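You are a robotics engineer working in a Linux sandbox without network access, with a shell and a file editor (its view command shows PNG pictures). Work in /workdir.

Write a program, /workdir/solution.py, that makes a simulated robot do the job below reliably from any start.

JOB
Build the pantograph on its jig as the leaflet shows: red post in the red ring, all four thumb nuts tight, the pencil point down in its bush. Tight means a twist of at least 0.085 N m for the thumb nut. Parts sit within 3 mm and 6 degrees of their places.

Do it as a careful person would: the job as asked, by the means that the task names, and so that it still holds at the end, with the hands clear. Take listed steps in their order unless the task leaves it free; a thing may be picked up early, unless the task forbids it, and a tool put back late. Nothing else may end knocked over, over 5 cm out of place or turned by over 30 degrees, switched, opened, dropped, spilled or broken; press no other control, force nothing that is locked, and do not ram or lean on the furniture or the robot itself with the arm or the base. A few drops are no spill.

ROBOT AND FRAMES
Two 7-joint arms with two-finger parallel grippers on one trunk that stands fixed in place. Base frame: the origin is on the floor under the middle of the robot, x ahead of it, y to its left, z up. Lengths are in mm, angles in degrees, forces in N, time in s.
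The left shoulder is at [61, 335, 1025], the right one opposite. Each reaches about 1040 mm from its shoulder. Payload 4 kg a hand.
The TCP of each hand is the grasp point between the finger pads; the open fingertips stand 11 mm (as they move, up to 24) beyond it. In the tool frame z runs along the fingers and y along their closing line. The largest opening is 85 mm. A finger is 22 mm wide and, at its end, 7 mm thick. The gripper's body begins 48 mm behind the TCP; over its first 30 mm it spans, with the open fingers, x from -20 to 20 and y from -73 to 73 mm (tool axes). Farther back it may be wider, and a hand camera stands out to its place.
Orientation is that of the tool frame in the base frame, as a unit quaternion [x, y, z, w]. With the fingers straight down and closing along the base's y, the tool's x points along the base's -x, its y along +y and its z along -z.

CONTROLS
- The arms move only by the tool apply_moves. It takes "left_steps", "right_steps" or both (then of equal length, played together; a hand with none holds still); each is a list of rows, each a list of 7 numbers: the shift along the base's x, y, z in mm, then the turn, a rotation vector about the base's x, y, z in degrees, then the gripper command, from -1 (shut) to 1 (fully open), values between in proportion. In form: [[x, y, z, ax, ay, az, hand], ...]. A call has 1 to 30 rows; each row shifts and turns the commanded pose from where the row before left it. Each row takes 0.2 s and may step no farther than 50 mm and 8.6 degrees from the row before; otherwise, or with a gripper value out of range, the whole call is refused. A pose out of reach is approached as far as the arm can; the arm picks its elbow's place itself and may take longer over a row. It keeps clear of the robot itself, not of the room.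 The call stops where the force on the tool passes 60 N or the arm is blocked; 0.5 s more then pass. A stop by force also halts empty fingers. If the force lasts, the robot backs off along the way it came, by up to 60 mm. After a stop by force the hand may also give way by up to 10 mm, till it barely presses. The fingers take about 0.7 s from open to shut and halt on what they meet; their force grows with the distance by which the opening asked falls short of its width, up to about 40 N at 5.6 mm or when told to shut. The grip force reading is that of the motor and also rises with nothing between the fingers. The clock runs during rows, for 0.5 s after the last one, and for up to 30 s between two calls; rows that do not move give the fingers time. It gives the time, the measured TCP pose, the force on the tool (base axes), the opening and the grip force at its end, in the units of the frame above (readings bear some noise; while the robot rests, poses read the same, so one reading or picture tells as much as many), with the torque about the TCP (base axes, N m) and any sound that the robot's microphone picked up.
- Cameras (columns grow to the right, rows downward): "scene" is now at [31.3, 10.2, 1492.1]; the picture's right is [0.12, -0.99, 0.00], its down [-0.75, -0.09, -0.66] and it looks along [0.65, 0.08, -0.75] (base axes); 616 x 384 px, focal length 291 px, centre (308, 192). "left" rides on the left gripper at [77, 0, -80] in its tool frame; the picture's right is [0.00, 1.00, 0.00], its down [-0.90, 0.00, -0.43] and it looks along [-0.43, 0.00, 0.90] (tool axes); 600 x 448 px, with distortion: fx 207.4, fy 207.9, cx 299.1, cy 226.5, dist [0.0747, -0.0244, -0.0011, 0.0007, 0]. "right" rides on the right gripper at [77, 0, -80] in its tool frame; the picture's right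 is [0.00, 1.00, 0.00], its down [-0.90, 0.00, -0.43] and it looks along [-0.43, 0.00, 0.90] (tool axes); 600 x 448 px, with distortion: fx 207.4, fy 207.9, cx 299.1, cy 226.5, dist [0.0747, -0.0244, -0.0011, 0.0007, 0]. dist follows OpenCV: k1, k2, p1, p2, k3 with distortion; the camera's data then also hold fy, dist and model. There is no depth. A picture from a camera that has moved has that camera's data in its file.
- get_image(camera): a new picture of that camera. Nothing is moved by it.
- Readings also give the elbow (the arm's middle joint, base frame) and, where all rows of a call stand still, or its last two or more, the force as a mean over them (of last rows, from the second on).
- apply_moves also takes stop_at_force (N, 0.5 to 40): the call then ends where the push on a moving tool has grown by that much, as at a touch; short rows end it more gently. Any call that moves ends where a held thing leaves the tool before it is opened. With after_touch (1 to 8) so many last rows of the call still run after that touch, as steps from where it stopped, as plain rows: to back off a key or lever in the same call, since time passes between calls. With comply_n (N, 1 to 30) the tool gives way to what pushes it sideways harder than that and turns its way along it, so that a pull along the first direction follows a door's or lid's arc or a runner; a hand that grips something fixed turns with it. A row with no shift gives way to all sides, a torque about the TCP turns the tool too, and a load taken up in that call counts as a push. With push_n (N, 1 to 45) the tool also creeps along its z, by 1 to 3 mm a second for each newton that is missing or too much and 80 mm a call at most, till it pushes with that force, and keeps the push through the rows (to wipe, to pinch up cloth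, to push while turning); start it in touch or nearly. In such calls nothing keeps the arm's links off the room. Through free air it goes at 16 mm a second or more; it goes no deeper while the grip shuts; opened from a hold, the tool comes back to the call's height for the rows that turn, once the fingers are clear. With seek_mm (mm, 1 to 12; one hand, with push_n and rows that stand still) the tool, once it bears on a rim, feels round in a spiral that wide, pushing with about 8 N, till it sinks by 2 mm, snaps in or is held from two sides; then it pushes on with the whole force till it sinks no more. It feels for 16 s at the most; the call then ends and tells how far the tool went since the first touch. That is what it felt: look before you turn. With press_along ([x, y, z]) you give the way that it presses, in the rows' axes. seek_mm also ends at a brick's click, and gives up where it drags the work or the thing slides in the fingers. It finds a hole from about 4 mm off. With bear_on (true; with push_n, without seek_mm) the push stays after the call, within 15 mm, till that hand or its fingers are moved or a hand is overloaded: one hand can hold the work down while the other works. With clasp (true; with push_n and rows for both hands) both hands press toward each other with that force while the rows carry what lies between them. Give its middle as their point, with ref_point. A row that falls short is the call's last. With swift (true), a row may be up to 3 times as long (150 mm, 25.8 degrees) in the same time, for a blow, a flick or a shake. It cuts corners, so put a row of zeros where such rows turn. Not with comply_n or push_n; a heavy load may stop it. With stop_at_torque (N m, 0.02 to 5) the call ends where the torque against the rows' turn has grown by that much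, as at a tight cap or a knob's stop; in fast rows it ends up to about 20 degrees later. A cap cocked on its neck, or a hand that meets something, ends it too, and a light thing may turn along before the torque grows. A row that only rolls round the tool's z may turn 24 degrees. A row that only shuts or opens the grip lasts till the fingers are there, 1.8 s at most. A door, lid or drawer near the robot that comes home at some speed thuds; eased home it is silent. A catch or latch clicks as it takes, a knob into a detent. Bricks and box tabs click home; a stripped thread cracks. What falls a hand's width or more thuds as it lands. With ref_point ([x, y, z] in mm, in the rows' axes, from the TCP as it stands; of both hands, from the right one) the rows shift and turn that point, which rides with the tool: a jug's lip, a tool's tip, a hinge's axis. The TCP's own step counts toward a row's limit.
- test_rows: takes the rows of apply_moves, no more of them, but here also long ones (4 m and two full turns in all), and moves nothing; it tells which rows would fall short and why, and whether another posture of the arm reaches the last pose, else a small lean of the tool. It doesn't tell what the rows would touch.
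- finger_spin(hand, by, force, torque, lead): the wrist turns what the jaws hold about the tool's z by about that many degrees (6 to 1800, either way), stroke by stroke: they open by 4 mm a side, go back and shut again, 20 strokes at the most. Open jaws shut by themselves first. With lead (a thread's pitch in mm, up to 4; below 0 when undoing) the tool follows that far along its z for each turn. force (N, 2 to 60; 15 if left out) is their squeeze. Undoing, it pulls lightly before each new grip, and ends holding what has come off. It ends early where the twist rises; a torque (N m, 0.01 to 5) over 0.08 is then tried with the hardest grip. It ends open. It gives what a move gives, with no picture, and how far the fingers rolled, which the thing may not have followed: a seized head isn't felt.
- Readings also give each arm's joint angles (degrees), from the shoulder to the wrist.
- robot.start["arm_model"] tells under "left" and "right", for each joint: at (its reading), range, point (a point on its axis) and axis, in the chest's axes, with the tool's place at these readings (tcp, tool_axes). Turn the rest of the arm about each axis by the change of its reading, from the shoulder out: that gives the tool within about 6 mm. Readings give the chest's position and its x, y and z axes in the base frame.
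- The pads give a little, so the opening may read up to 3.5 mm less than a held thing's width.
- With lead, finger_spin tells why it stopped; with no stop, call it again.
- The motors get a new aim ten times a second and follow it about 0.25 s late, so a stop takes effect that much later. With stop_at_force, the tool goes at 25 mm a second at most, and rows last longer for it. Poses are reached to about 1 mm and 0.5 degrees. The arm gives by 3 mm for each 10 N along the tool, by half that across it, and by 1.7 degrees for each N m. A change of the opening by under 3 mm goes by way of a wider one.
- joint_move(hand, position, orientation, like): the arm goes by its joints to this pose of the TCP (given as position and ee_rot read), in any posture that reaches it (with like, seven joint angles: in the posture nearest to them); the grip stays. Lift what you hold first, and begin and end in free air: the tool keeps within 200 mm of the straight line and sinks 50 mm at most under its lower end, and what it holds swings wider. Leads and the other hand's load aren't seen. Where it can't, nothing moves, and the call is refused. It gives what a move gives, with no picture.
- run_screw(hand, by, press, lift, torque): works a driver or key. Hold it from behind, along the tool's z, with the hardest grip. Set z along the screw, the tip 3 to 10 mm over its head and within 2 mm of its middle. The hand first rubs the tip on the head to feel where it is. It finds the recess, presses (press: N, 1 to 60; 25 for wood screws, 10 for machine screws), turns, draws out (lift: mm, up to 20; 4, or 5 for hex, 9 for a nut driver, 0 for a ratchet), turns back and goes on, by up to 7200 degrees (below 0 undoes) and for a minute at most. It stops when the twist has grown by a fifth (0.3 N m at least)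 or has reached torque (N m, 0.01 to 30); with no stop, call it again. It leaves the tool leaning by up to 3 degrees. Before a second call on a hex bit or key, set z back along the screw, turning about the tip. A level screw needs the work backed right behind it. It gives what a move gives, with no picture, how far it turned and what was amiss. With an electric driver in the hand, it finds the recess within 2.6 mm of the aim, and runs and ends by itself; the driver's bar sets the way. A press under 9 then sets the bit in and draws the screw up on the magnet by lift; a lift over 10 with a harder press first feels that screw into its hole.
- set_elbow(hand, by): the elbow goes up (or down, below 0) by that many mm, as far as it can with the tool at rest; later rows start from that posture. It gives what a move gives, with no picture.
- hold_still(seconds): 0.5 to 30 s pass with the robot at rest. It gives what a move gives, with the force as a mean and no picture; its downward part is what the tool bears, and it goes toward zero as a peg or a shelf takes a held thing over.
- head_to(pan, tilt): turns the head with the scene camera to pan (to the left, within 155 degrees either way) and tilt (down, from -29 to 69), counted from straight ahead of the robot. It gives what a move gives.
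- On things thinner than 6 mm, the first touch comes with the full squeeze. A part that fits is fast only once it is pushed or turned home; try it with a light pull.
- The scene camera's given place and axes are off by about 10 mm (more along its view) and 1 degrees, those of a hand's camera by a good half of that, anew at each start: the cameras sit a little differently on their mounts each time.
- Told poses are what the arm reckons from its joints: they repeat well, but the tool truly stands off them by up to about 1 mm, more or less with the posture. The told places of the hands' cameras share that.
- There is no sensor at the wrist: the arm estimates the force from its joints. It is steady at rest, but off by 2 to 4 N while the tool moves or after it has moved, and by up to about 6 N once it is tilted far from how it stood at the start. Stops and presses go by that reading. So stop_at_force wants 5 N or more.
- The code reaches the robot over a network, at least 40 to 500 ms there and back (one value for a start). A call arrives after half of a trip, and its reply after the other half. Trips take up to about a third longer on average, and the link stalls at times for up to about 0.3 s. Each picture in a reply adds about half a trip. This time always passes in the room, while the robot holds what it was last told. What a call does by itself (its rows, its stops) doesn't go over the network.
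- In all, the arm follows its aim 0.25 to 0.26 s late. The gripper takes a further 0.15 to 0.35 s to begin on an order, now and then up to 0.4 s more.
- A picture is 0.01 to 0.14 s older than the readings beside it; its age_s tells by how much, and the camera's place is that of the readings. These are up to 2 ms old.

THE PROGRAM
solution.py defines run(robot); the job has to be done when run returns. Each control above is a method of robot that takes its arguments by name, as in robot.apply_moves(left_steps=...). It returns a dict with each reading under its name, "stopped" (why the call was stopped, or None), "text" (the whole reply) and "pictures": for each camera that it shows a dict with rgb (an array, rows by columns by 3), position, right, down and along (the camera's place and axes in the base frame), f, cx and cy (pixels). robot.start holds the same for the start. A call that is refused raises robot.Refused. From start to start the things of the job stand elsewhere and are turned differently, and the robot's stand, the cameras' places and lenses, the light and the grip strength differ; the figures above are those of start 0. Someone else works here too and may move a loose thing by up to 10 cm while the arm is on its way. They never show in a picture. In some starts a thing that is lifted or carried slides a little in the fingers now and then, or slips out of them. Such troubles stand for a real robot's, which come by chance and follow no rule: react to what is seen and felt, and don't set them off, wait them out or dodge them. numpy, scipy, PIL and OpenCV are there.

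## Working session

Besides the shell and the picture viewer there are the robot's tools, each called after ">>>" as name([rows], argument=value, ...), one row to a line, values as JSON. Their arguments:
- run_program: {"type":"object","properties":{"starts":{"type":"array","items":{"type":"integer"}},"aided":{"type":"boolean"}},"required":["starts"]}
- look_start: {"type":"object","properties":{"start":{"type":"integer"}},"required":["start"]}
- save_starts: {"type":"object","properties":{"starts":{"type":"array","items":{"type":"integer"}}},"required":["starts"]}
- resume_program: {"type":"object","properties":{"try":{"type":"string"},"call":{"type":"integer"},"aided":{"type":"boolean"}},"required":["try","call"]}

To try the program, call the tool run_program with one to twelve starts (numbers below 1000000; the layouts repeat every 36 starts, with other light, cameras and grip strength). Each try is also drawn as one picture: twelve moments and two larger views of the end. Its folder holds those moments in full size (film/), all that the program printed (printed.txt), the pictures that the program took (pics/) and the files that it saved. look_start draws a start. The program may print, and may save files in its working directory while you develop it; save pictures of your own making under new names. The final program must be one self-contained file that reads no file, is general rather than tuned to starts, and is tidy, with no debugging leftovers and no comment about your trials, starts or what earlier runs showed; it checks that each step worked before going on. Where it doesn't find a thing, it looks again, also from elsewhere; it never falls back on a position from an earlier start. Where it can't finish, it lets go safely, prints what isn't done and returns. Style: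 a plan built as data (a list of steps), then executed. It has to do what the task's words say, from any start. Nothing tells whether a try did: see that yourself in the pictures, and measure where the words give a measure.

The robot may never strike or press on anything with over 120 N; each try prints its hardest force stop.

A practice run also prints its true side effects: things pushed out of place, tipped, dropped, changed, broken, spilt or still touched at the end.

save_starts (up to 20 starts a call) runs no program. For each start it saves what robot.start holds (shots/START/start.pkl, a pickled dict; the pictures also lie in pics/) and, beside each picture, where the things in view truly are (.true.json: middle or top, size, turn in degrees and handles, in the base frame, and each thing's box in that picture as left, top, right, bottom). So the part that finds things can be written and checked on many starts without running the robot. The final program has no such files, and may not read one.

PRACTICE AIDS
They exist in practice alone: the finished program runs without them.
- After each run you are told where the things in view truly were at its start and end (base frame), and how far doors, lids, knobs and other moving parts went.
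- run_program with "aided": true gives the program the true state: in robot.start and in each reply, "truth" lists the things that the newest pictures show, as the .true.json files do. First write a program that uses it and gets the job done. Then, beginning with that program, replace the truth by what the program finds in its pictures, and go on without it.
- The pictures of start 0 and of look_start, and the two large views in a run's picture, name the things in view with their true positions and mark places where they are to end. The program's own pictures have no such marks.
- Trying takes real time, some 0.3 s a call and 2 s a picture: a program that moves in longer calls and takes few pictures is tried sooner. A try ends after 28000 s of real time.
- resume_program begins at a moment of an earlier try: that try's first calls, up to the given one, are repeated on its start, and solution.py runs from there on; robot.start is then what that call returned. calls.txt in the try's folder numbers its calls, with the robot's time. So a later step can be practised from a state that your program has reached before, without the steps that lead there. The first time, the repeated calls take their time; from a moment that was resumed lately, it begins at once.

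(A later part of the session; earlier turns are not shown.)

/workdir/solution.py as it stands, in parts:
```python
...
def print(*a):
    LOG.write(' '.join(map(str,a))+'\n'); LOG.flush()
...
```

```bash
cd /workdir; mkdir -p src; cat > src/a_head.py <<'E'
"""Build the pantograph on its jig.

Both hand cameras are calibrated on the jig. Every part is then found in pictures, gripped in a way that
clears the bench and that the arm can also reach at the part's place, set in by feel, and checked.
Lengths are in mm and angles in degrees; poses are 4x4 matrices in the base frame.
"""
from collections import namedtuple

import cv2
import numpy as np
from scipy import ndimage
from scipy.optimize import least_squares
from scipy.spatial.transform import Rotation

X, Y, Z = np.eye(3)
DOWN = np.diag([-1.0, 1.0, -1.0])


class Trouble(Exception):
    """An attempt went wrong; its step may look again and retry."""


# ---------------------------------------------------------------- geometry

def unit(v):
    return v / (np.linalg.norm(v, axis=-1, keepdims=True) + 1e-12)


def turn(vector):
    """Rotation matrix of a rotation vector in degrees."""
    return Rotation.from_rotvec(np.asarray(vector, float), degrees=True).as_matrix()


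def turn_of(matrix):
    return Rotation.from_matrix(matrix).as_rotvec(degrees=True)


def frame(position=(0, 0, 0), rotation=np.eye(3)):
    position, rotation = np.asarray(position, float), np.asarray(rotation)
    pose = np.zeros(np.broadcast_shapes(position.shape[:-1], rotation.shape[:-2]) + (4, 4))
    pose[..., :3, :3], pose[..., :3, 3], pose[..., 3, 3] = rotation, position, 1
    return pose


def inverse(pose):
    return np.linalg.inv(pose)


def carry(pose, points):
    """Points given in the frame of a pose (or of many poses), in the outer frame."""
    points = np.asarray(points, float)
    if points.ndim == 1:
        return pose[..., :3, :3] @ points + pose[..., :3, 3]
    return points @ np.swapaxes(pose[..., :3, :3], -1, -2) + pose[..., None, :3, 3]


def shifted(pose, by):
    return frame(by) @ pose


def spun(pose, about, vector):
    """A pose turned about a fixed point."""
    return frame(about, turn(vector)) @ frame(-np.asarray(about)) @ pose


def wrap(angle, period=360):
    return (angle + period / 2) % period - period / 2


def heading(vector):
    return np.degrees(np.arctan2(vector[..., 1], vector[..., 0]))


def angle_between(a, b):
    return np.degrees(np.arccos(np.clip((unit(a) * unit(b)).sum(-1), -1, 1)))


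def pointing(yaw=0, lean=0):
    """Fingers down, tipped by `lean` away from the camera's side, then turned by `yaw`."""
    return turn(Z * yaw) @ turn(-Y * lean) @ DOWN


def swing_twist(rotation):
    """Split a tool orientation into a tilt from straight down and a turn about the vertical."""
    swing = unit(np.cross(-Z, rotation[:, 2])) * angle_between(-Z, rotation[:, 2])
    return swing, heading((turn(-swing) @ rotation @ DOWN)[:, 0])

E
cat > src/b_arm.py <<'E'

# ---------------------------------------------------------------- arms

UPPER_ARM, FOREARM, WRIST_TO_TCP = 420.8, 314.4, 309.5
WIDEST = 85.0


def tip_reach(gap):
    """How far the fingertips stand beyond the TCP at an opening."""
    return np.interp(gap, [0, 14, 21, 30, 40, 50, 68, 85], [23.9, 24.2, 24.1, 23.4, 22.3, 20.8, 16.9, 11.3])


class Link:
    """The robot together with its newest readings."""

    def __init__(self, robot):
        self.robot, self.reading = robot, robot.start

    def call(self, control, **arguments):
        try:
            reply = getattr(self.robot, control)(**arguments)
        except self.robot.Refused as refusal:
            raise Trouble(f"{control} was refused: {refusal}") from refusal
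        if "left_position" in reply:
            self.reading = reply
        return reply


class Arm:
    """One arm: its commanded pose (aim), its opening (gap) and what it can reach."""

    def __init__(self, link, name):
        self.link, self.name = link, name
        self.side = 1 if name == "left" else -1
        chest = link.robot.start["chest position"]
        self.shoulder = np.add(chest, [*link.robot.start["arm_model"][name]["point"][0][:2], 0])
        self.aim, self.gap = self.pose, WIDEST

    def read(self, what):
        return np.array(self.link.reading[f"{self.name}_{what}"])

    @property
    def pose(self):
        return frame(self.read("position"), Rotation.from_quat(self.read("ee_rot")).as_matrix())

    @property
    def width(self):
        return float(self.read("gripper_width"))

    def posture(self, poses):
        """Shoulder-to-wrist distance, wrist bend and wrist roll, with the elbow up and a little out."""
        along = poses[..., :3, 2]
        to_wrist = poses[..., :3, 3] - WRIST_TO_TCP * along - self.shoulder
        stretch = np.linalg.norm(to_wrist, axis=-1)
        line = unit(to_wrist)
        up = unit(Z - line * line[..., 2:])
        out = unit(up + 0.35 * self.side * np.cross(up, line))
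        ahead = (stretch ** 2 + UPPER_ARM ** 2 - FOREARM ** 2) / (2 * stretch)
        aside = np.sqrt(np.maximum(UPPER_ARM ** 2 - ahead ** 2, 0))
        forearm = to_wrist - ahead[..., None] * line - aside[..., None] * out
        hinge = np.cross(along, forearm)
        roll = np.arctan2((hinge * poses[..., :3, 0]).sum(-1), (hinge * poses[..., :3, 1]).sum(-1))
        return stretch, angle_between(forearm, along), self.side * np.degrees(roll)

    def strain(self, poses):
        """Zero for easy poses, one at the limit of reach or of a wrist joint."""
        stretch, bend, roll = self.posture(poses)
        return np.max([(stretch - 690) / 36, (430 - stretch) / 80, (bend - 95) / 15, (25 - bend) / 15,
                       (abs(roll) - 150) / 20, 0 * roll], axis=0)

    def rows(self, poses, step=40, swing_step=8):
        """Rows through the poses, turning the way that the wrist's range allows, and the aim they end at."""
        rows, aim = [], self.aim
        roll = self.read("joint angles")[6]
        for goal in poses:
            (swing0, twist0), (swing1, twist1) = swing_twist(aim[:3, :3]), swing_twist(goal[:3, :3])
            by = wrap(twist1 - twist0)
            if abs(by) > 12:
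                by += 360 * np.round((self.side * (roll - self.posture(goal)[2]) - by) / 360)
            roll -= self.side * by
            origin, shift = aim[:3, 3], goal[:3, 3] - aim[:3, 3]
            count = int(max(1, np.ceil(np.linalg.norm(shift) / step),
                            np.ceil(np.hypot(by, np.linalg.norm(swing1 - swing0)) / swing_step)))
            for share in np.arange(1, count + 1) / count:
                rotation = turn(swing0 + share * (swing1 - swing0)) @ turn(Z * (twist0 + share * by)) @ DOWN
                row = np.round([*(origin + share * shift - aim[:3, 3]), *turn_of(rotation @ aim[:3, :3].T)], 1)
                aim = frame(aim[:3, 3] + row[:3], turn(row[3:]) @ aim[:3, :3])
                rows.append([*row.tolist(), round(2 * self.gap / WIDEST - 1, 3)])
        return rows, aim

    def can_follow(self, poses):
        rows, _ = self.rows(poses, step=300, swing_step=50)
        return "short" not in self.link.call("test_rows", **{f"{self.name}_steps": rows[:30]})["text"]

    def play(self, rows, **options):
        for first in range(0, len(rows), 30):
            reply = self.link.call("apply_moves", **{f"{self.name}_steps": rows[first:first + 30]}, **options)
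            if reply["stopped"] or "out of reach" in reply["text"]:
                break
        return reply

    def move(self, *poses, gap=None, step=40, rest=0):
        """Go through poses in free air."""
        self.gap = self.gap if gap is None else gap
        rows, aim = self.rows([*poses, *[poses[-1]] * rest], step)
        reply = self.play(rows)
        if reply["stopped"] or "out of reach" in reply["text"] or self.miss(aim) > 6:
            self.aim = self.pose
            if self.miss(aim) > 3 or reply["stopped"]:
                raise Trouble(f"the {self.name} hand did not arrive ({reply['stopped'] or 'out of reach'})")
        else:
            self.aim = aim

    def miss(self, goal):
        """Distance from a pose, a degree counting as a millimetre."""
        pose = self.pose
        return max(np.linalg.norm(pose[:3, 3] - goal[:3, 3]), np.linalg.norm(turn_of(pose[:3, :3] @ goal[:3, :3].T)))

    def settle(self, goal, step=5, within=0.5):
        """Go to a pose and trim away what the joints' friction leaves over."""
        self.move(goal, step=step, rest=3)
        for _ in range(3):
            if self.miss(goal) < within:
                break
            pose = self.pose
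            self.aim = frame(self.aim[:3, 3] + 0.6 * (pose[:3, 3] - goal[:3, 3]),
                             turn(0.6 * turn_of(pose[:3, :3] @ goal[:3, :3].T)) @ self.aim[:3, :3])
            self.move(goal, rest=3)

    def grip(self, gap):
        self.move(self.aim, gap=gap)
        return self.width

    def feel(self, shift, force=6, step=2):
        """Go along a line until something is touched; tell whether that happened."""
        start, way = self.aim, unit(np.asarray(shift, float))
        rows, self.aim = self.rows([shifted(start, shift)], step)
        reply = self.play(rows, stop_at_force=force)
        if reply["stopped"]:
            self.aim = shifted(start, way * (way @ (self.pose[:3, 3] - start[:3, 3])))
        elif "out of reach" in reply["text"]:
            self.aim = self.pose
            raise Trouble(f"the {self.name} hand came to the end of its reach")
        return bool(reply["stopped"])

    def seek(self, radius, force=9):
        """Press down and feel round for the hole."""
        self.play(self.rows([self.aim] * 2)[0], push_n=force, seek_mm=radius, press_along=[0, 0, -1])
        self.aim = self.pose

E
cat > dev/harness.py <<'E'

# ======== dev harness
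import pickle, time, traceback
np.set_printoptions(precision=2,suppress=True,linewidth=200)
_LOG=open('log.txt','w')
def log(*a):
    _LOG.write(' '.join(map(str,a))+'\n'); _LOG.flush()
class Spy:
    def __init__(s,r):
        s._r=r; s.start=r.start; s.Refused=r.Refused; s.n=0; s.rec=[]; s.truth=r.start.get('truth'); s.last=r.start
    def __getattr__(s,k):
        f=getattr(s._r,k)
        def g(**kw):
            s.n+=1
            try: L=f(**kw)
            except s.Refused as e:
                log(f'  #{s.n} {k} REFUSED',e); raise
            if L.get('truth'): s.truth=L['truth']
            s.rec.append((k,kw,{a:({c:{x:y for x,y in p.items() if x!='rgb'} for c,p in b.items()} if a=='pictures' else b) for a,b in L.items()}))
            if 'left_position' in L:
                s.last=L
                h=kw.get('hand') or ('left' if 'left_steps' in kw else 'right' if 'right_steps' in kw else getattr(s,'h','left')); s.h=h
                R=Rotation.from_quat(L[h+'_ee_rot']).as_matrix(); sw,tw=swing_twist(R)
                extra=[l[:150].replace('the commanded pose','').replace('the force on the tool changed by as much as was asked','FORCE').replace('now lies on the row\'s line, as far along as the tool got','') for l in L['text'].split('\n') if not l.startswith(('time_s','left_','right_','chest','head','left j','right j'))]
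                log(f'  #{s.n} {k[:5]} {h[0]} t{L["time_s"]}',L[h+'_position'],'sw %.1f %.1f tw %.1f'%(sw[0],sw[1],tw),'F',L[h+'_contact_force'],'Tz %.2f'%np.dot(L[h+'_torque'],R[:,2]),'w',L[h+'_gripper_width'],L[h+'_gripper_force'],'j7',L[h+'_joint angles'][6],*extra)
            elif k=='get_image':
                c=kw['camera']; p=L['pictures'][c]
                cv2.imwrite(f'p{s.n:04d}_{c}.png',p['rgb'][...,::-1]); log(f'  #{s.n} pic {c}')
            else: log(f'  #{s.n} {k}',L['text'][:200])
            return L
        return g
    def dump(s): pickle.dump(dict(start=s.start,rec=s.rec),open('rec.pkl','wb'))
def show_truth(spy,cam,word,near=None):
    for t in spy.get_image(camera=cam)['truth']:
        if word in t['name'] and (near is None or np.hypot(*(np.array(t['centre'][:2])-near[:2]))<25): log('   T',t['name'],t['centre'],t['yaw'],t['tilt'],t['foot_top_z'])
_run=run
def run(robot):
    global SPY
    SPY=Spy(robot)
    try: _run(SPY)
    except Exception:
        log(traceback.format_exc()); print('CRASH',traceback.format_exc()[-600:])
    finally: SPY.dump()
E
cat > dev/exp1.py <<'E'
RING=np.array([600,71.3,753]); A=RING+[169.6,0,0]; LP=RING+[84.8,53,0]; RP=RING+[84.8,-53,0]
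def tcp(point,R,x=0,gap=21): return frame(np.array(point,float)-R@[x,0,tip_reach(gap)],R)
def run(robot):
    link=Link(robot); L=Arm(link,'left'); R=Arm(link,'right')
    R.move(frame([600,-150,900],pointing(-90)))
    # gripper portraits
    R.move(frame([600,-20,900],pointing(90,65)@turn(Z*180)))
    for yaw in (90,180):
        for gap in (85,30,14):
            L.move(frame([600,130,900],pointing(yaw)),gap=gap,rest=4); robot.get_image(camera='right'); robot.get_image(camera='left')
    L.move(frame([600,130,830],pointing(180)),gap=30,rest=4); robot.get_image(camera='right')
    R.move(frame([500,-300,950],pointing(-90)))
    q=pointing(-30,20)@turn(Z*180)
    g=tcp([635,-134,759],q,x=-6)
    L.move(shifted(g,Z*70),gap=34); L.move(shifted(g,Z*15)); L.settle(g); L.grip(0); L.move(shifted(g,Z*70)); show_truth(robot,'left','nut',g[:3,3])
    q=pointing(20,20)@turn(Z*180); g=tcp(A+Z*(29+4),q,x=-6)
    L.move(shifted(g,Z*40)); L.settle(shifted(g,Z*6)); robot.get_image(camera='left'); L.feel(-Z*9,step=1); show_truth(robot,'left','nut',A)
    g=L.aim
    for i in range(3):
        L.grip(19)
        e=shifted(spun(g,A,-Z*80),-Z*.22)
        L.move(*[shifted(spun(g,A,-Z*80*k/10),-Z*.022*k) for k in range(1,11)]); L.grip(28); show_truth(robot,'left','nut',A)
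        g=shifted(g,-Z*.22)
        L.move(*[spun(g,A,-Z*80*k/10) for k in range(9,-1,-1)])
E
cat src/a_head.py src/b_arm.py dev/exp1.py dev/harness.py > solution.py; cat > dev/lg.sh <<'E'
cat $(ls -d runs/* | tail -1)/log.txt | grep -v ' pic '
E
grep -n "" runs/010_start0/calls.txt | sed -n '204,210p'
```

```text
204:204 498.1 s finger_spin
205:205 498.3 s get_image
206:206 499.4 s apply_moves
207:207 499.6 s get_image
208:208 502.9 s apply_moves
209:209 504.4 s apply_moves
210:210 506.1 s apply_moves
```

>>> resume_program(try="runs/010_start0", call=206, aided=true)

```text
start 0: the program ran to its end; ended at 599 s after 55 calls; force stops 0; side effects: none; picture: runs/011_start0/film.png
truly, at the start (base frame, mm): black post middle [697.0, -283.0, 758.0], turned -75.0 degrees; black post middle [814.0, -196.0, 758.0], turned -178.0 degrees; black post middle [618.0, -70.0, 758.0], turned -61.0 degrees; red tracer post middle [617.0, -266.0, 742.0], turned -170.0 degrees; plain long bar middle [696.0, 370.0, 752.0], turned -173.0 degrees; short bar middle [701.0, 324.0, 752.0], turned -173.0 degrees; short bar middle [706.0, 278.0, 752.0], turned -173.0 degrees; long bar with bush middle [698.0, 416.0, 759.0], turned -173.0 degrees; short yellow pencil middle [784.0, -158.0, 782.0], turned -89.0 degrees; thumb nut middle [585.0, -135.0, 761.0], turned -89.0 degrees; thumb nut middle [635.0, -134.0, 761.0], turned -89.0 degrees; thumb nut middle [685.0, -133.0, 761.0], turned -89.0 degrees; thumb nut middle [735.0, -132.0, 761.0], turned -89.0 degrees; fittings board middle [685.0, -158.0, 748.0], turned -89.0 degrees
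truly, at the end (base frame, mm): black post middle [685.0, 18.0, 762.0], turned -90.0 degrees; black post middle [769.0, 71.0, 762.0], turned 177.0 degrees; plain long bar middle [685.0, 125.0, 766.0], turned 148.0 degrees; short bar middle [642.0, 98.0, 772.0], turned -148.0 degrees; short bar middle [642.0, 45.0, 766.0], turned 148.0 degrees; long bar with bush middle [685.0, 19.0, 779.0], turned -148.0 degrees; short yellow pencil middle [784.0, -157.0, 782.0], turned -89.0 degrees; thumb nut middle [600.0, 71.0, 782.0], turned -90.0 degrees; thumb nut middle [769.0, 71.0, 787.0], turned 86.0 degrees; thumb nut middle [685.0, -133.0, 761.0], turned -89.0 degrees; thumb nut middle [735.0, -132.0, 761.0], turned -89.0 degrees; leaflet middle [919.0, 106.0, 868.0], turned -90.0 degrees; fittings board middle [685.0, -158.0, 748.0], turned -89.0 degrees; bar rest middle [698.0, 347.0, 742.0], turned -83.0 degrees
```

```bash
cd /workdir; sh dev/lg.sh | cut -c1-220; ls $(ls -d runs/* | tail -1) | tr '\n' ' '
```

```text
  #1 apply r t505.1 [600.5, -150.0, 899.8] sw 0.1 -0.2 tw -90.1 F [-0.2, 1.2, 0.2] Tz 0.10 w 85.1 0.1 j7 59.7
  #2 apply r t507.6 [600.8, -18.7, 900.3] sw 65.0 0.2 tw -89.7 F [0.3, -1.1, 0.7] Tz 0.16 w 85.1 0.0 j7 98.4
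  #3 apply l t510.1 [599.7, 130.5, 900.1] sw -0.1 -0.1 tw 90.0 F [0.5, 0.3, -1.4] Tz -0.22 w 85.1 0.1 j7 59.8
  #6 apply l t513.1 [599.7, 130.5, 900.1] sw -0.1 -0.1 tw 90.0 F [0.5, 0.1, -1.0] Tz -0.26 w 30.0 0.0 j7 59.8
  #9 apply l t516.0 [599.7, 130.6, 900.1] sw 0.0 -0.2 tw 90.0 F [0.5, 0.3, -0.7] Tz -0.24 w 13.9 0.1 j7 59.8
  #12 apply l t520.6 [600.2, 130.3, 899.8] sw 0.0 0.1 tw 180.0 F [-0.8, 0.0, 0.7] Tz -0.19 w 85.1 0.0 j7 -19.0
  #15 apply l t523.9 [600.2, 130.3, 900.0] sw 0.0 0.1 tw 180.0 F [-0.8, 0.1, 0.2] Tz -0.18 w 30.0 0.1 j7 -19.0
  #18 apply l t526.7 [600.2, 130.3, 900.0] sw 0.0 0.1 tw 180.0 F [-0.8, 0.2, 0.4] Tz -0.16 w 13.9 0.0 j7 -19.0
  #21 apply l t529.3 [600.6, 129.9, 830.2] sw 0.0 0.1 tw 180.0 F [1.5, 0.7, -0.1] Tz -0.16 w 30.0 0.0 j7 -18.9
  #23 apply r t532.2 [500.3, -298.7, 950.5] sw 0.2 -0.2 tw -90.3 F [-0.5, 0.4, -0.2] Tz 0.12 w 85.1 0.1 j7 70.6
  #24 apply l t535.1 [632.9, -131.9, 854.1] sw -10.1 -17.1 tw 150.0 F [1.5, -0.2, -1.9] Tz -0.06 w 34.0 0.0 j7 -13.6
  #25 apply l t536.9 [633.0, -132.1, 799.0] sw -10.1 -17.1 tw 150.0 F [0.8, 0.9, -1.1] Tz -0.08 w 34.0 0.2 j7 -14.3
  #26 apply l t539.1 [633.0, -132.2, 783.6] sw -10.1 -17.1 tw 150.0 F [0.8, 0.9, -1.4] Tz -0.22 w 34.0 0.0 j7 -14.5
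  #27 apply l t540.6 [633.0, -132.2, 783.6] sw -10.1 -17.1 tw 150.0 F [0.8, 0.7, -1.4] Tz -0.22 w 34.0 0.1 j7 -14.5
  #28 apply l t542.1 [633.1, -133.4, 783.8] sw -10.0 -17.7 tw 150.0 F [0.3, 0.1, -1.8] Tz -0.14 w 34.0 0.1 j7 -14.9
  #29 apply l t543.7 [632.1, -132.6, 783.2] sw -10.1 -17.2 tw 150.0 F [1.2, -0.6, -1.3] Tz -0.20 w 34.0 0.1 j7 -14.6
  #30 apply l t545.0 [632.2, -132.7, 784.2] sw -10.1 -17.2 tw 150.0 F [1.5, 0.0, -1.4] Tz -0.12 w 20.8 39.4 j7 -14.6
  #31 apply l t546.3 [632.4, -132.8, 854.3] sw -9.9 -17.1 tw 150.0 F [0.7, 0.3, -1.1] Tz -0.19 w 20.8 39.8 j7 -13.7
   T thumb nut [635.0, -134.0, 831.0] -89.0 0 [825.0, 837.0]
  #33 apply l t548.9 [765.9, 69.7, 850.9] sw 7.1 -18.9 tw -160.0 F [0.6, -0.2, -0.9] Tz -0.13 w 20.8 40.4 j7 -45.8
  #34 apply l t551.6 [766.6, 70.4, 816.7] sw 7.0 -18.7 tw -160.1 F [0.9, 1.5, -0.9] Tz -0.22 w 20.8 39.8 j7 -46.3
  #35 apply l t553.1 [766.6, 70.4, 816.9] sw 7.0 -18.7 tw -160.1 F [1.4, 1.5, -0.6] Tz -0.22 w 20.8 39.7 j7 -46.3
  #36 apply l t554.6 [767.5, 70.8, 817.1] sw 6.5 -18.7 tw -160.0 F [1.1, 0.8, -0.4] Tz -0.15 w 20.8 39.9 j7 -46.1
  #37 apply l t556.1 [767.2, 70.4, 816.2] sw 7.0 -19.2 tw -160.0 F [0.1, -0.2, -1.3] Tz -0.13 w 20.8 39.9 j7 -46.6
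  #39 apply l t559.0 [766.6, 69.8, 810.8] sw 7.1 -19.1 tw -160.0 F [-0.8, 1.3, 2.7] Tz -0.28 w 20.8 40.1 j7 -46.8
   T thumb nut [769.0, 71.0, 788.0] -39.0 1 [782.0, 794.0]
  #41 apply l t561.4 [766.5, 69.8, 810.9] sw 7.1 -19.1 tw -160.0 F [0.6, 0.9, -0.9] Tz -0.27 w 20.8 11.7 j7 -46.8
  #42 apply l t566.2 [768.6, 73.3, 810.1] sw -17.7 -10.4 tw 120.1 F [-0.2, -0.4, 0.9] Tz -0.06 w 20.8 12.1 j7 43.2
  #43 apply l t567.5 [768.5, 73.2, 807.1] sw -17.2 -10.3 tw 120.0 F [1.0, 0.7, -1.1] Tz -0.13 w 28.4 0.0 j7 42.9
   T thumb nut [769.0, 71.0, 788.0] -115.0 0 [782.0, 794.0]
  #45 apply l t572.8 [767.0, 69.8, 807.4] sw 7.1 -18.9 tw -160.0 F [0.7, 0.0, -1.3] Tz -0.18 w 28.4 0.1 j7 -46.6
  #46 apply l t574.9 [766.9, 70.0, 807.2] sw 7.1 -18.9 tw -160.0 F [0.7, 0.0, -1.4] Tz -0.19 w 20.5 8.7 j7 -46.5
  #47 apply l t579.6 [767.9, 73.5, 807.0] sw -17.3 -10.1 tw 120.3 F [0.4, 0.5, -1.4] Tz -0.09 w 20.5 8.1 j7 42.9
  #48 apply l t581.0 [768.2, 73.7, 807.1] sw -17.3 -10.3 tw 120.3 F [0.5, 0.4, -2.2] Tz -0.03 w 28.1 0.1 j7 42.8
   T thumb nut [769.0, 71.0, 787.0] 166.0 0 [781.0, 793.0]
  #50 apply l t586.0 [766.8, 69.8, 806.6] sw 6.9 -18.9 tw -159.6 F [0.6, 0.4, -0.2] Tz -0.21 w 28.1 0.0 j7 -46.8
  #51 apply l t587.3 [766.7, 69.5, 806.7] sw 6.9 -18.9 tw -159.8 F [0.8, 0.8, -0.8] Tz -0.23 w 20.8 10.9 j7 -46.7
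  #52 apply l t592.1 [767.8, 73.5, 806.6] sw -17.3 -10.1 tw 120.5 F [0.4, -0.5, -1.7] Tz -0.16 w 20.8 10.8 j7 42.7
  #53 apply l t593.4 [767.8, 73.5, 806.7] sw -17.4 -10.1 tw 120.0 F [1.6, 0.2, -1.3] Tz -0.13 w 28.4 0.1 j7 43.1
   T thumb nut [769.0, 71.0, 787.0] 86.0 0 [781.0, 793.0]
  #55 apply l t598.4 [766.5, 69.9, 806.0] sw 7.0 -18.9 tw -159.6 F [0.8, 1.6, -0.8] Tz -0.29 w 28.4 0.0 j7 -46.7
calls.txt film film.png log.txt p0004_right.png p0005_left.png p0007_right.png p0008_left.png p0010_right.png p0011_left.png p0013_right.png p0014_left.png p0016_right.png p0017_left.png p0019_right.png p0020_left.png p0022_right.png p0032_left.png p0038_left.png p0040_left.png p0044_left.png p0049_left.png p0054_left.png pics printed.txt rec.pkl solution.py 
```

```bash
cd /workdir && ls . src dev runs && cat src/a_head.py src/b_arm.py dev/harness.py
```

```text
.:
dev
m.png
m2.png
pics
runs
shots
solution.py
src
start0
tab.py
tab2.py

dev:
ba0.py
base.py
exp1.py
geo.py
harness.py
l0.npy
l1.npy
lg.sh
r0.npy
r1.npy
t1.py
t2.py
t3.py
t4.py

runs:
002_start1
004_start0
005_start0
006_start0
007_start0
008_start0
009_start0
010_start0
011_start0

src:
a_head.py
b_arm.py
"""Build the pantograph on its jig.

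Both hand cameras are calibrated on the jig. Every part is then found in pictures, gripped in a way that
clears the bench and that the arm can also reach at the part's place, set in by feel, and checked.
Lengths are in mm and angles in degrees; poses are 4x4 matrices in the base frame.
"""
from collections import namedtuple

import cv2
import numpy as np
from scipy import ndimage
from scipy.optimize import least_squares
from scipy.spatial.transform import Rotation

X, Y, Z = np.eye(3)
DOWN = np.diag([-1.0, 1.0, -1.0])


class Trouble(Exception):
    """An attempt went wrong; its step may look again and retry."""


# ---------------------------------------------------------------- geometry

def unit(v):
    return v / (np.linalg.norm(v, axis=-1, keepdims=True) + 1e-12)


def turn(vector):
    """Rotation matrix of a rotation vector in degrees."""
    return Rotation.from_rotvec(np.asarray(vector, float), degrees=True).as_matrix()


def turn_of(matrix):
    return Rotation.from_matrix(matrix).as_rotvec(degrees=True)


def frame(position=(0, 0, 0), rotation=np.eye(3)):
    position, rotation = np.asarray(position, float), np.asarray(rotation)
    pose = np.zeros(np.broadcast_shapes(position.shape[:-1], rotation.shape[:-2]) + (4, 4))
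    pose[..., :3, :3], pose[..., :3, 3], pose[..., 3, 3] = rotation, position, 1
    return pose


def inverse(pose):
    return np.linalg.inv(pose)


def carry(pose, points):
    """Points given in the frame of a pose (or of many poses), in the outer frame."""
    points = np.asarray(points, float)
    if points.ndim == 1:
        return pose[..., :3, :3] @ points + pose[..., :3, 3]
    return points @ np.swapaxes(pose[..., :3, :3], -1, -2) + pose[..., None, :3, 3]


def shifted(pose, by):
    return frame(by) @ pose


def spun(pose, about, vector):
    """A pose turned about a fixed point."""
    return frame(about, turn(vector)) @ frame(-np.asarray(about)) @ pose


def wrap(angle, period=360):
    return (angle + period / 2) % period - period / 2


def heading(vector):
    return np.degrees(np.arctan2(vector[..., 1], vector[..., 0]))


def angle_between(a, b):
    return np.degrees(np.arccos(np.clip((unit(a) * unit(b)).sum(-1), -1, 1)))


def pointing(yaw=0, lean=0):
    """Fingers down, tipped by `lean` away from the camera's side, then turned by `yaw`."""
    return turn(Z * yaw) @ turn(-Y * lean) @ DOWN


def swing_twist(rotation):
    """Split a tool orientation into a tilt from straight down and a turn about the vertical."""
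    swing = unit(np.cross(-Z, rotation[:, 2])) * angle_between(-Z, rotation[:, 2])
    return swing, heading((turn(-swing) @ rotation @ DOWN)[:, 0])


# ---------------------------------------------------------------- arms

UPPER_ARM, FOREARM, WRIST_TO_TCP = 420.8, 314.4, 309.5
WIDEST = 85.0


def tip_reach(gap):
    """How far the fingertips stand beyond the TCP at an opening."""
    return np.interp(gap, [0, 14, 21, 30, 40, 50, 68, 85], [23.9, 24.2, 24.1, 23.4, 22.3, 20.8, 16.9, 11.3])


class Link:
    """The robot together with its newest readings."""

    def __init__(self, robot):
        self.robot, self.reading = robot, robot.start

    def call(self, control, **arguments):
        try:
            reply = getattr(self.robot, control)(**arguments)
        except self.robot.Refused as refusal:
            raise Trouble(f"{control} was refused: {refusal}") from refusal
        if "left_position" in reply:
            self.reading = reply
        return reply


class Arm:
    """One arm: its commanded pose (aim), its opening (gap) and what it can reach."""

    def __init__(self, link, name):
        self.link, self.name = link, name
        self.side = 1 if name == "left" else -1
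        chest = link.robot.start["chest position"]
        self.shoulder = np.add(chest, [*link.robot.start["arm_model"][name]["point"][0][:2], 0])
        self.aim, self.gap = self.pose, WIDEST

    def read(self, what):
        return np.array(self.link.reading[f"{self.name}_{what}"])

    @property
    def pose(self):
        return frame(self.read("position"), Rotation.from_quat(self.read("ee_rot")).as_matrix())

    @property
    def width(self):
        return float(self.read("gripper_width"))

    def posture(self, poses):
        """Shoulder-to-wrist distance, wrist bend and wrist roll, with the elbow up and a little out."""
        along = poses[..., :3, 2]
        to_wrist = poses[..., :3, 3] - WRIST_TO_TCP * along - self.shoulder
        stretch = np.linalg.norm(to_wrist, axis=-1)
        line = unit(to_wrist)
        up = unit(Z - line * line[..., 2:])
        out = unit(up + 0.35 * self.side * np.cross(up, line))
        ahead = (stretch ** 2 + UPPER_ARM ** 2 - FOREARM ** 2) / (2 * stretch)
        aside = np.sqrt(np.maximum(UPPER_ARM ** 2 - ahead ** 2, 0))
        forearm = to_wrist - ahead[..., None] * line - aside[..., None] * out
        hinge = np.cross(along, forearm)
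        roll = np.arctan2((hinge * poses[..., :3, 0]).sum(-1), (hinge * poses[..., :3, 1]).sum(-1))
        return stretch, angle_between(forearm, along), self.side * np.degrees(roll)

    def strain(self, poses):
        """Zero for easy poses, one at the limit of reach or of a wrist joint."""
        stretch, bend, roll = self.posture(poses)
        return np.max([(stretch - 690) / 36, (430 - stretch) / 80, (bend - 95) / 15, (25 - bend) / 15,
                       (abs(roll) - 150) / 20, 0 * roll], axis=0)

    def rows(self, poses, step=40, swing_step=8):
        """Rows through the poses, turning the way that the wrist's range allows, and the aim they end at."""
        rows, aim = [], self.aim
        roll = self.read("joint angles")[6]
        for goal in poses:
            (swing0, twist0), (swing1, twist1) = swing_twist(aim[:3, :3]), swing_twist(goal[:3, :3])
            by = wrap(twist1 - twist0)
            if abs(by) > 12:
                by += 360 * np.round((self.side * (roll - self.posture(goal)[2]) - by) / 360)
            roll -= self.side * by
            origin, shift = aim[:3, 3], goal[:3, 3] - aim[:3, 3]
            count = int(max(1, np.ceil(np.linalg.norm(shift) / step),
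                            np.ceil(np.hypot(by, np.linalg.norm(swing1 - swing0)) / swing_step)))
            for share in np.arange(1, count + 1) / count:
                rotation = turn(swing0 + share * (swing1 - swing0)) @ turn(Z * (twist0 + share * by)) @ DOWN
                row = np.round([*(origin + share * shift - aim[:3, 3]), *turn_of(rotation @ aim[:3, :3].T)], 1)
                aim = frame(aim[:3, 3] + row[:3], turn(row[3:]) @ aim[:3, :3])
                rows.append([*row.tolist(), round(2 * self.gap / WIDEST - 1, 3)])
        return rows, aim

    def can_follow(self, poses):
        rows, _ = self.rows(poses, step=300, swing_step=50)
        return "short" not in self.link.call("test_rows", **{f"{self.name}_steps": rows[:30]})["text"]

    def play(self, rows, **options):
        for first in range(0, len(rows), 30):
            reply = self.link.call("apply_moves", **{f"{self.name}_steps": rows[first:first + 30]}, **options)
            if reply["stopped"] or "out of reach" in reply["text"]:
                break
        return reply

    def move(self, *poses, gap=None, step=40, rest=0):
        """Go through poses in free air."""
        self.gap = self.gap if gap is None else gap
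        rows, aim = self.rows([*poses, *[poses[-1]] * rest], step)
        reply = self.play(rows)
        if reply["stopped"] or "out of reach" in reply["text"] or self.miss(aim) > 6:
            self.aim = self.pose
            if self.miss(aim) > 3 or reply["stopped"]:
                raise Trouble(f"the {self.name} hand did not arrive ({reply['stopped'] or 'out of reach'})")
        else:
            self.aim = aim

    def miss(self, goal):
        """Distance from a pose, a degree counting as a millimetre."""
        pose = self.pose
        return max(np.linalg.norm(pose[:3, 3] - goal[:3, 3]), np.linalg.norm(turn_of(pose[:3, :3] @ goal[:3, :3].T)))

    def settle(self, goal, step=5, within=0.5):
        """Go to a pose and trim away what the joints' friction leaves over."""
        self.move(goal, step=step, rest=3)
        for _ in range(3):
            if self.miss(goal) < within:
                break
            pose = self.pose
            self.aim = frame(self.aim[:3, 3] + 0.6 * (pose[:3, 3] - goal[:3, 3]),
                             turn(0.6 * turn_of(pose[:3, :3] @ goal[:3, :3].T)) @ self.aim[:3, :3])
            self.move(goal, rest=3)

    def grip(self, gap):
        self.move(self.aim, gap=gap)
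        return self.width

    def feel(self, shift, force=6, step=2):
        """Go along a line until something is touched; tell whether that happened."""
        start, way = self.aim, unit(np.asarray(shift, float))
        rows, self.aim = self.rows([shifted(start, shift)], step)
        reply = self.play(rows, stop_at_force=force)
        if reply["stopped"]:
            self.aim = shifted(start, way * (way @ (self.pose[:3, 3] - start[:3, 3])))
        elif "out of reach" in reply["text"]:
            self.aim = self.pose
            raise Trouble(f"the {self.name} hand came to the end of its reach")
        return bool(reply["stopped"])

    def seek(self, radius, force=9):
        """Press down and feel round for the hole."""
        self.play(self.rows([self.aim] * 2)[0], push_n=force, seek_mm=radius, press_along=[0, 0, -1])
        self.aim = self.pose


# ======== dev harness
import pickle, time, traceback
np.set_printoptions(precision=2,suppress=True,linewidth=200)
_LOG=open('log.txt','w')
def log(*a):
    _LOG.write(' '.join(map(str,a))+'\n'); _LOG.flush()
class Spy:
    def __init__(s,r):
        s._r=r; s.start=r.start; s.Refused=r.Refused; s.n=0; s.rec=[]; s.truth=r.start.get('truth'); s.last=r.start
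    def __getattr__(s,k):
        f=getattr(s._r,k)
        def g(**kw):
            s.n+=1
            try: L=f(**kw)
            except s.Refused as e:
                log(f'  #{s.n} {k} REFUSED',e); raise
            if L.get('truth'): s.truth=L['truth']
            s.rec.append((k,kw,{a:({c:{x:y for x,y in p.items() if x!='rgb'} for c,p in b.items()} if a=='pictures' else b) for a,b in L.items()}))
            if 'left_position' in L:
                s.last=L
                h=kw.get('hand') or ('left' if 'left_steps' in kw else 'right' if 'right_steps' in kw else getattr(s,'h','left')); s.h=h
                R=Rotation.from_quat(L[h+'_ee_rot']).as_matrix(); sw,tw=swing_twist(R)
                extra=[l[:150].replace('the commanded pose','').replace('the force on the tool changed by as much as was asked','FORCE').replace('now lies on the row\'s line, as far along as the tool got','') for l in L['text'].split('\n') if not l.startswith(('time_s','left_','right_','chest','head','left j','right j'))]
                log(f'  #{s.n} {k[:5]} {h[0]} t{L["time_s"]}',L[h+'_position'],'sw %.1f %.1f tw %.1f'%(sw[0],sw[1],tw),'F',L[h+'_contact_force'],'Tz %.2f'%np.dot(L[h+'_torque'],R[:,2]),'w',L[h+'_gripper_width'],L[h+'_gripper_force'],'j7',L[h+'_joint angles'][6],*extra)
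            elif k=='get_image':
                c=kw['camera']; p=L['pictures'][c]
                cv2.imwrite(f'p{s.n:04d}_{c}.png',p['rgb'][...,::-1]); log(f'  #{s.n} pic {c}')
            else: log(f'  #{s.n} {k}',L['text'][:200])
            return L
        return g
    def dump(s): pickle.dump(dict(start=s.start,rec=s.rec),open('rec.pkl','wb'))
def show_truth(spy,cam,word,near=None):
    for t in spy.get_image(camera=cam)['truth']:
        if word in t['name'] and (near is None or np.hypot(*(np.array(t['centre'][:2])-near[:2]))<25): log('   T',t['name'],t['centre'],t['yaw'],t['tilt'],t['foot_top_z'])
_run=run
def run(robot):
    global SPY
    SPY=Spy(robot)
    try: _run(SPY)
    except Exception:
        log(traceback.format_exc()); print('CRASH',traceback.format_exc()[-600:])
    finally: SPY.dump()
```

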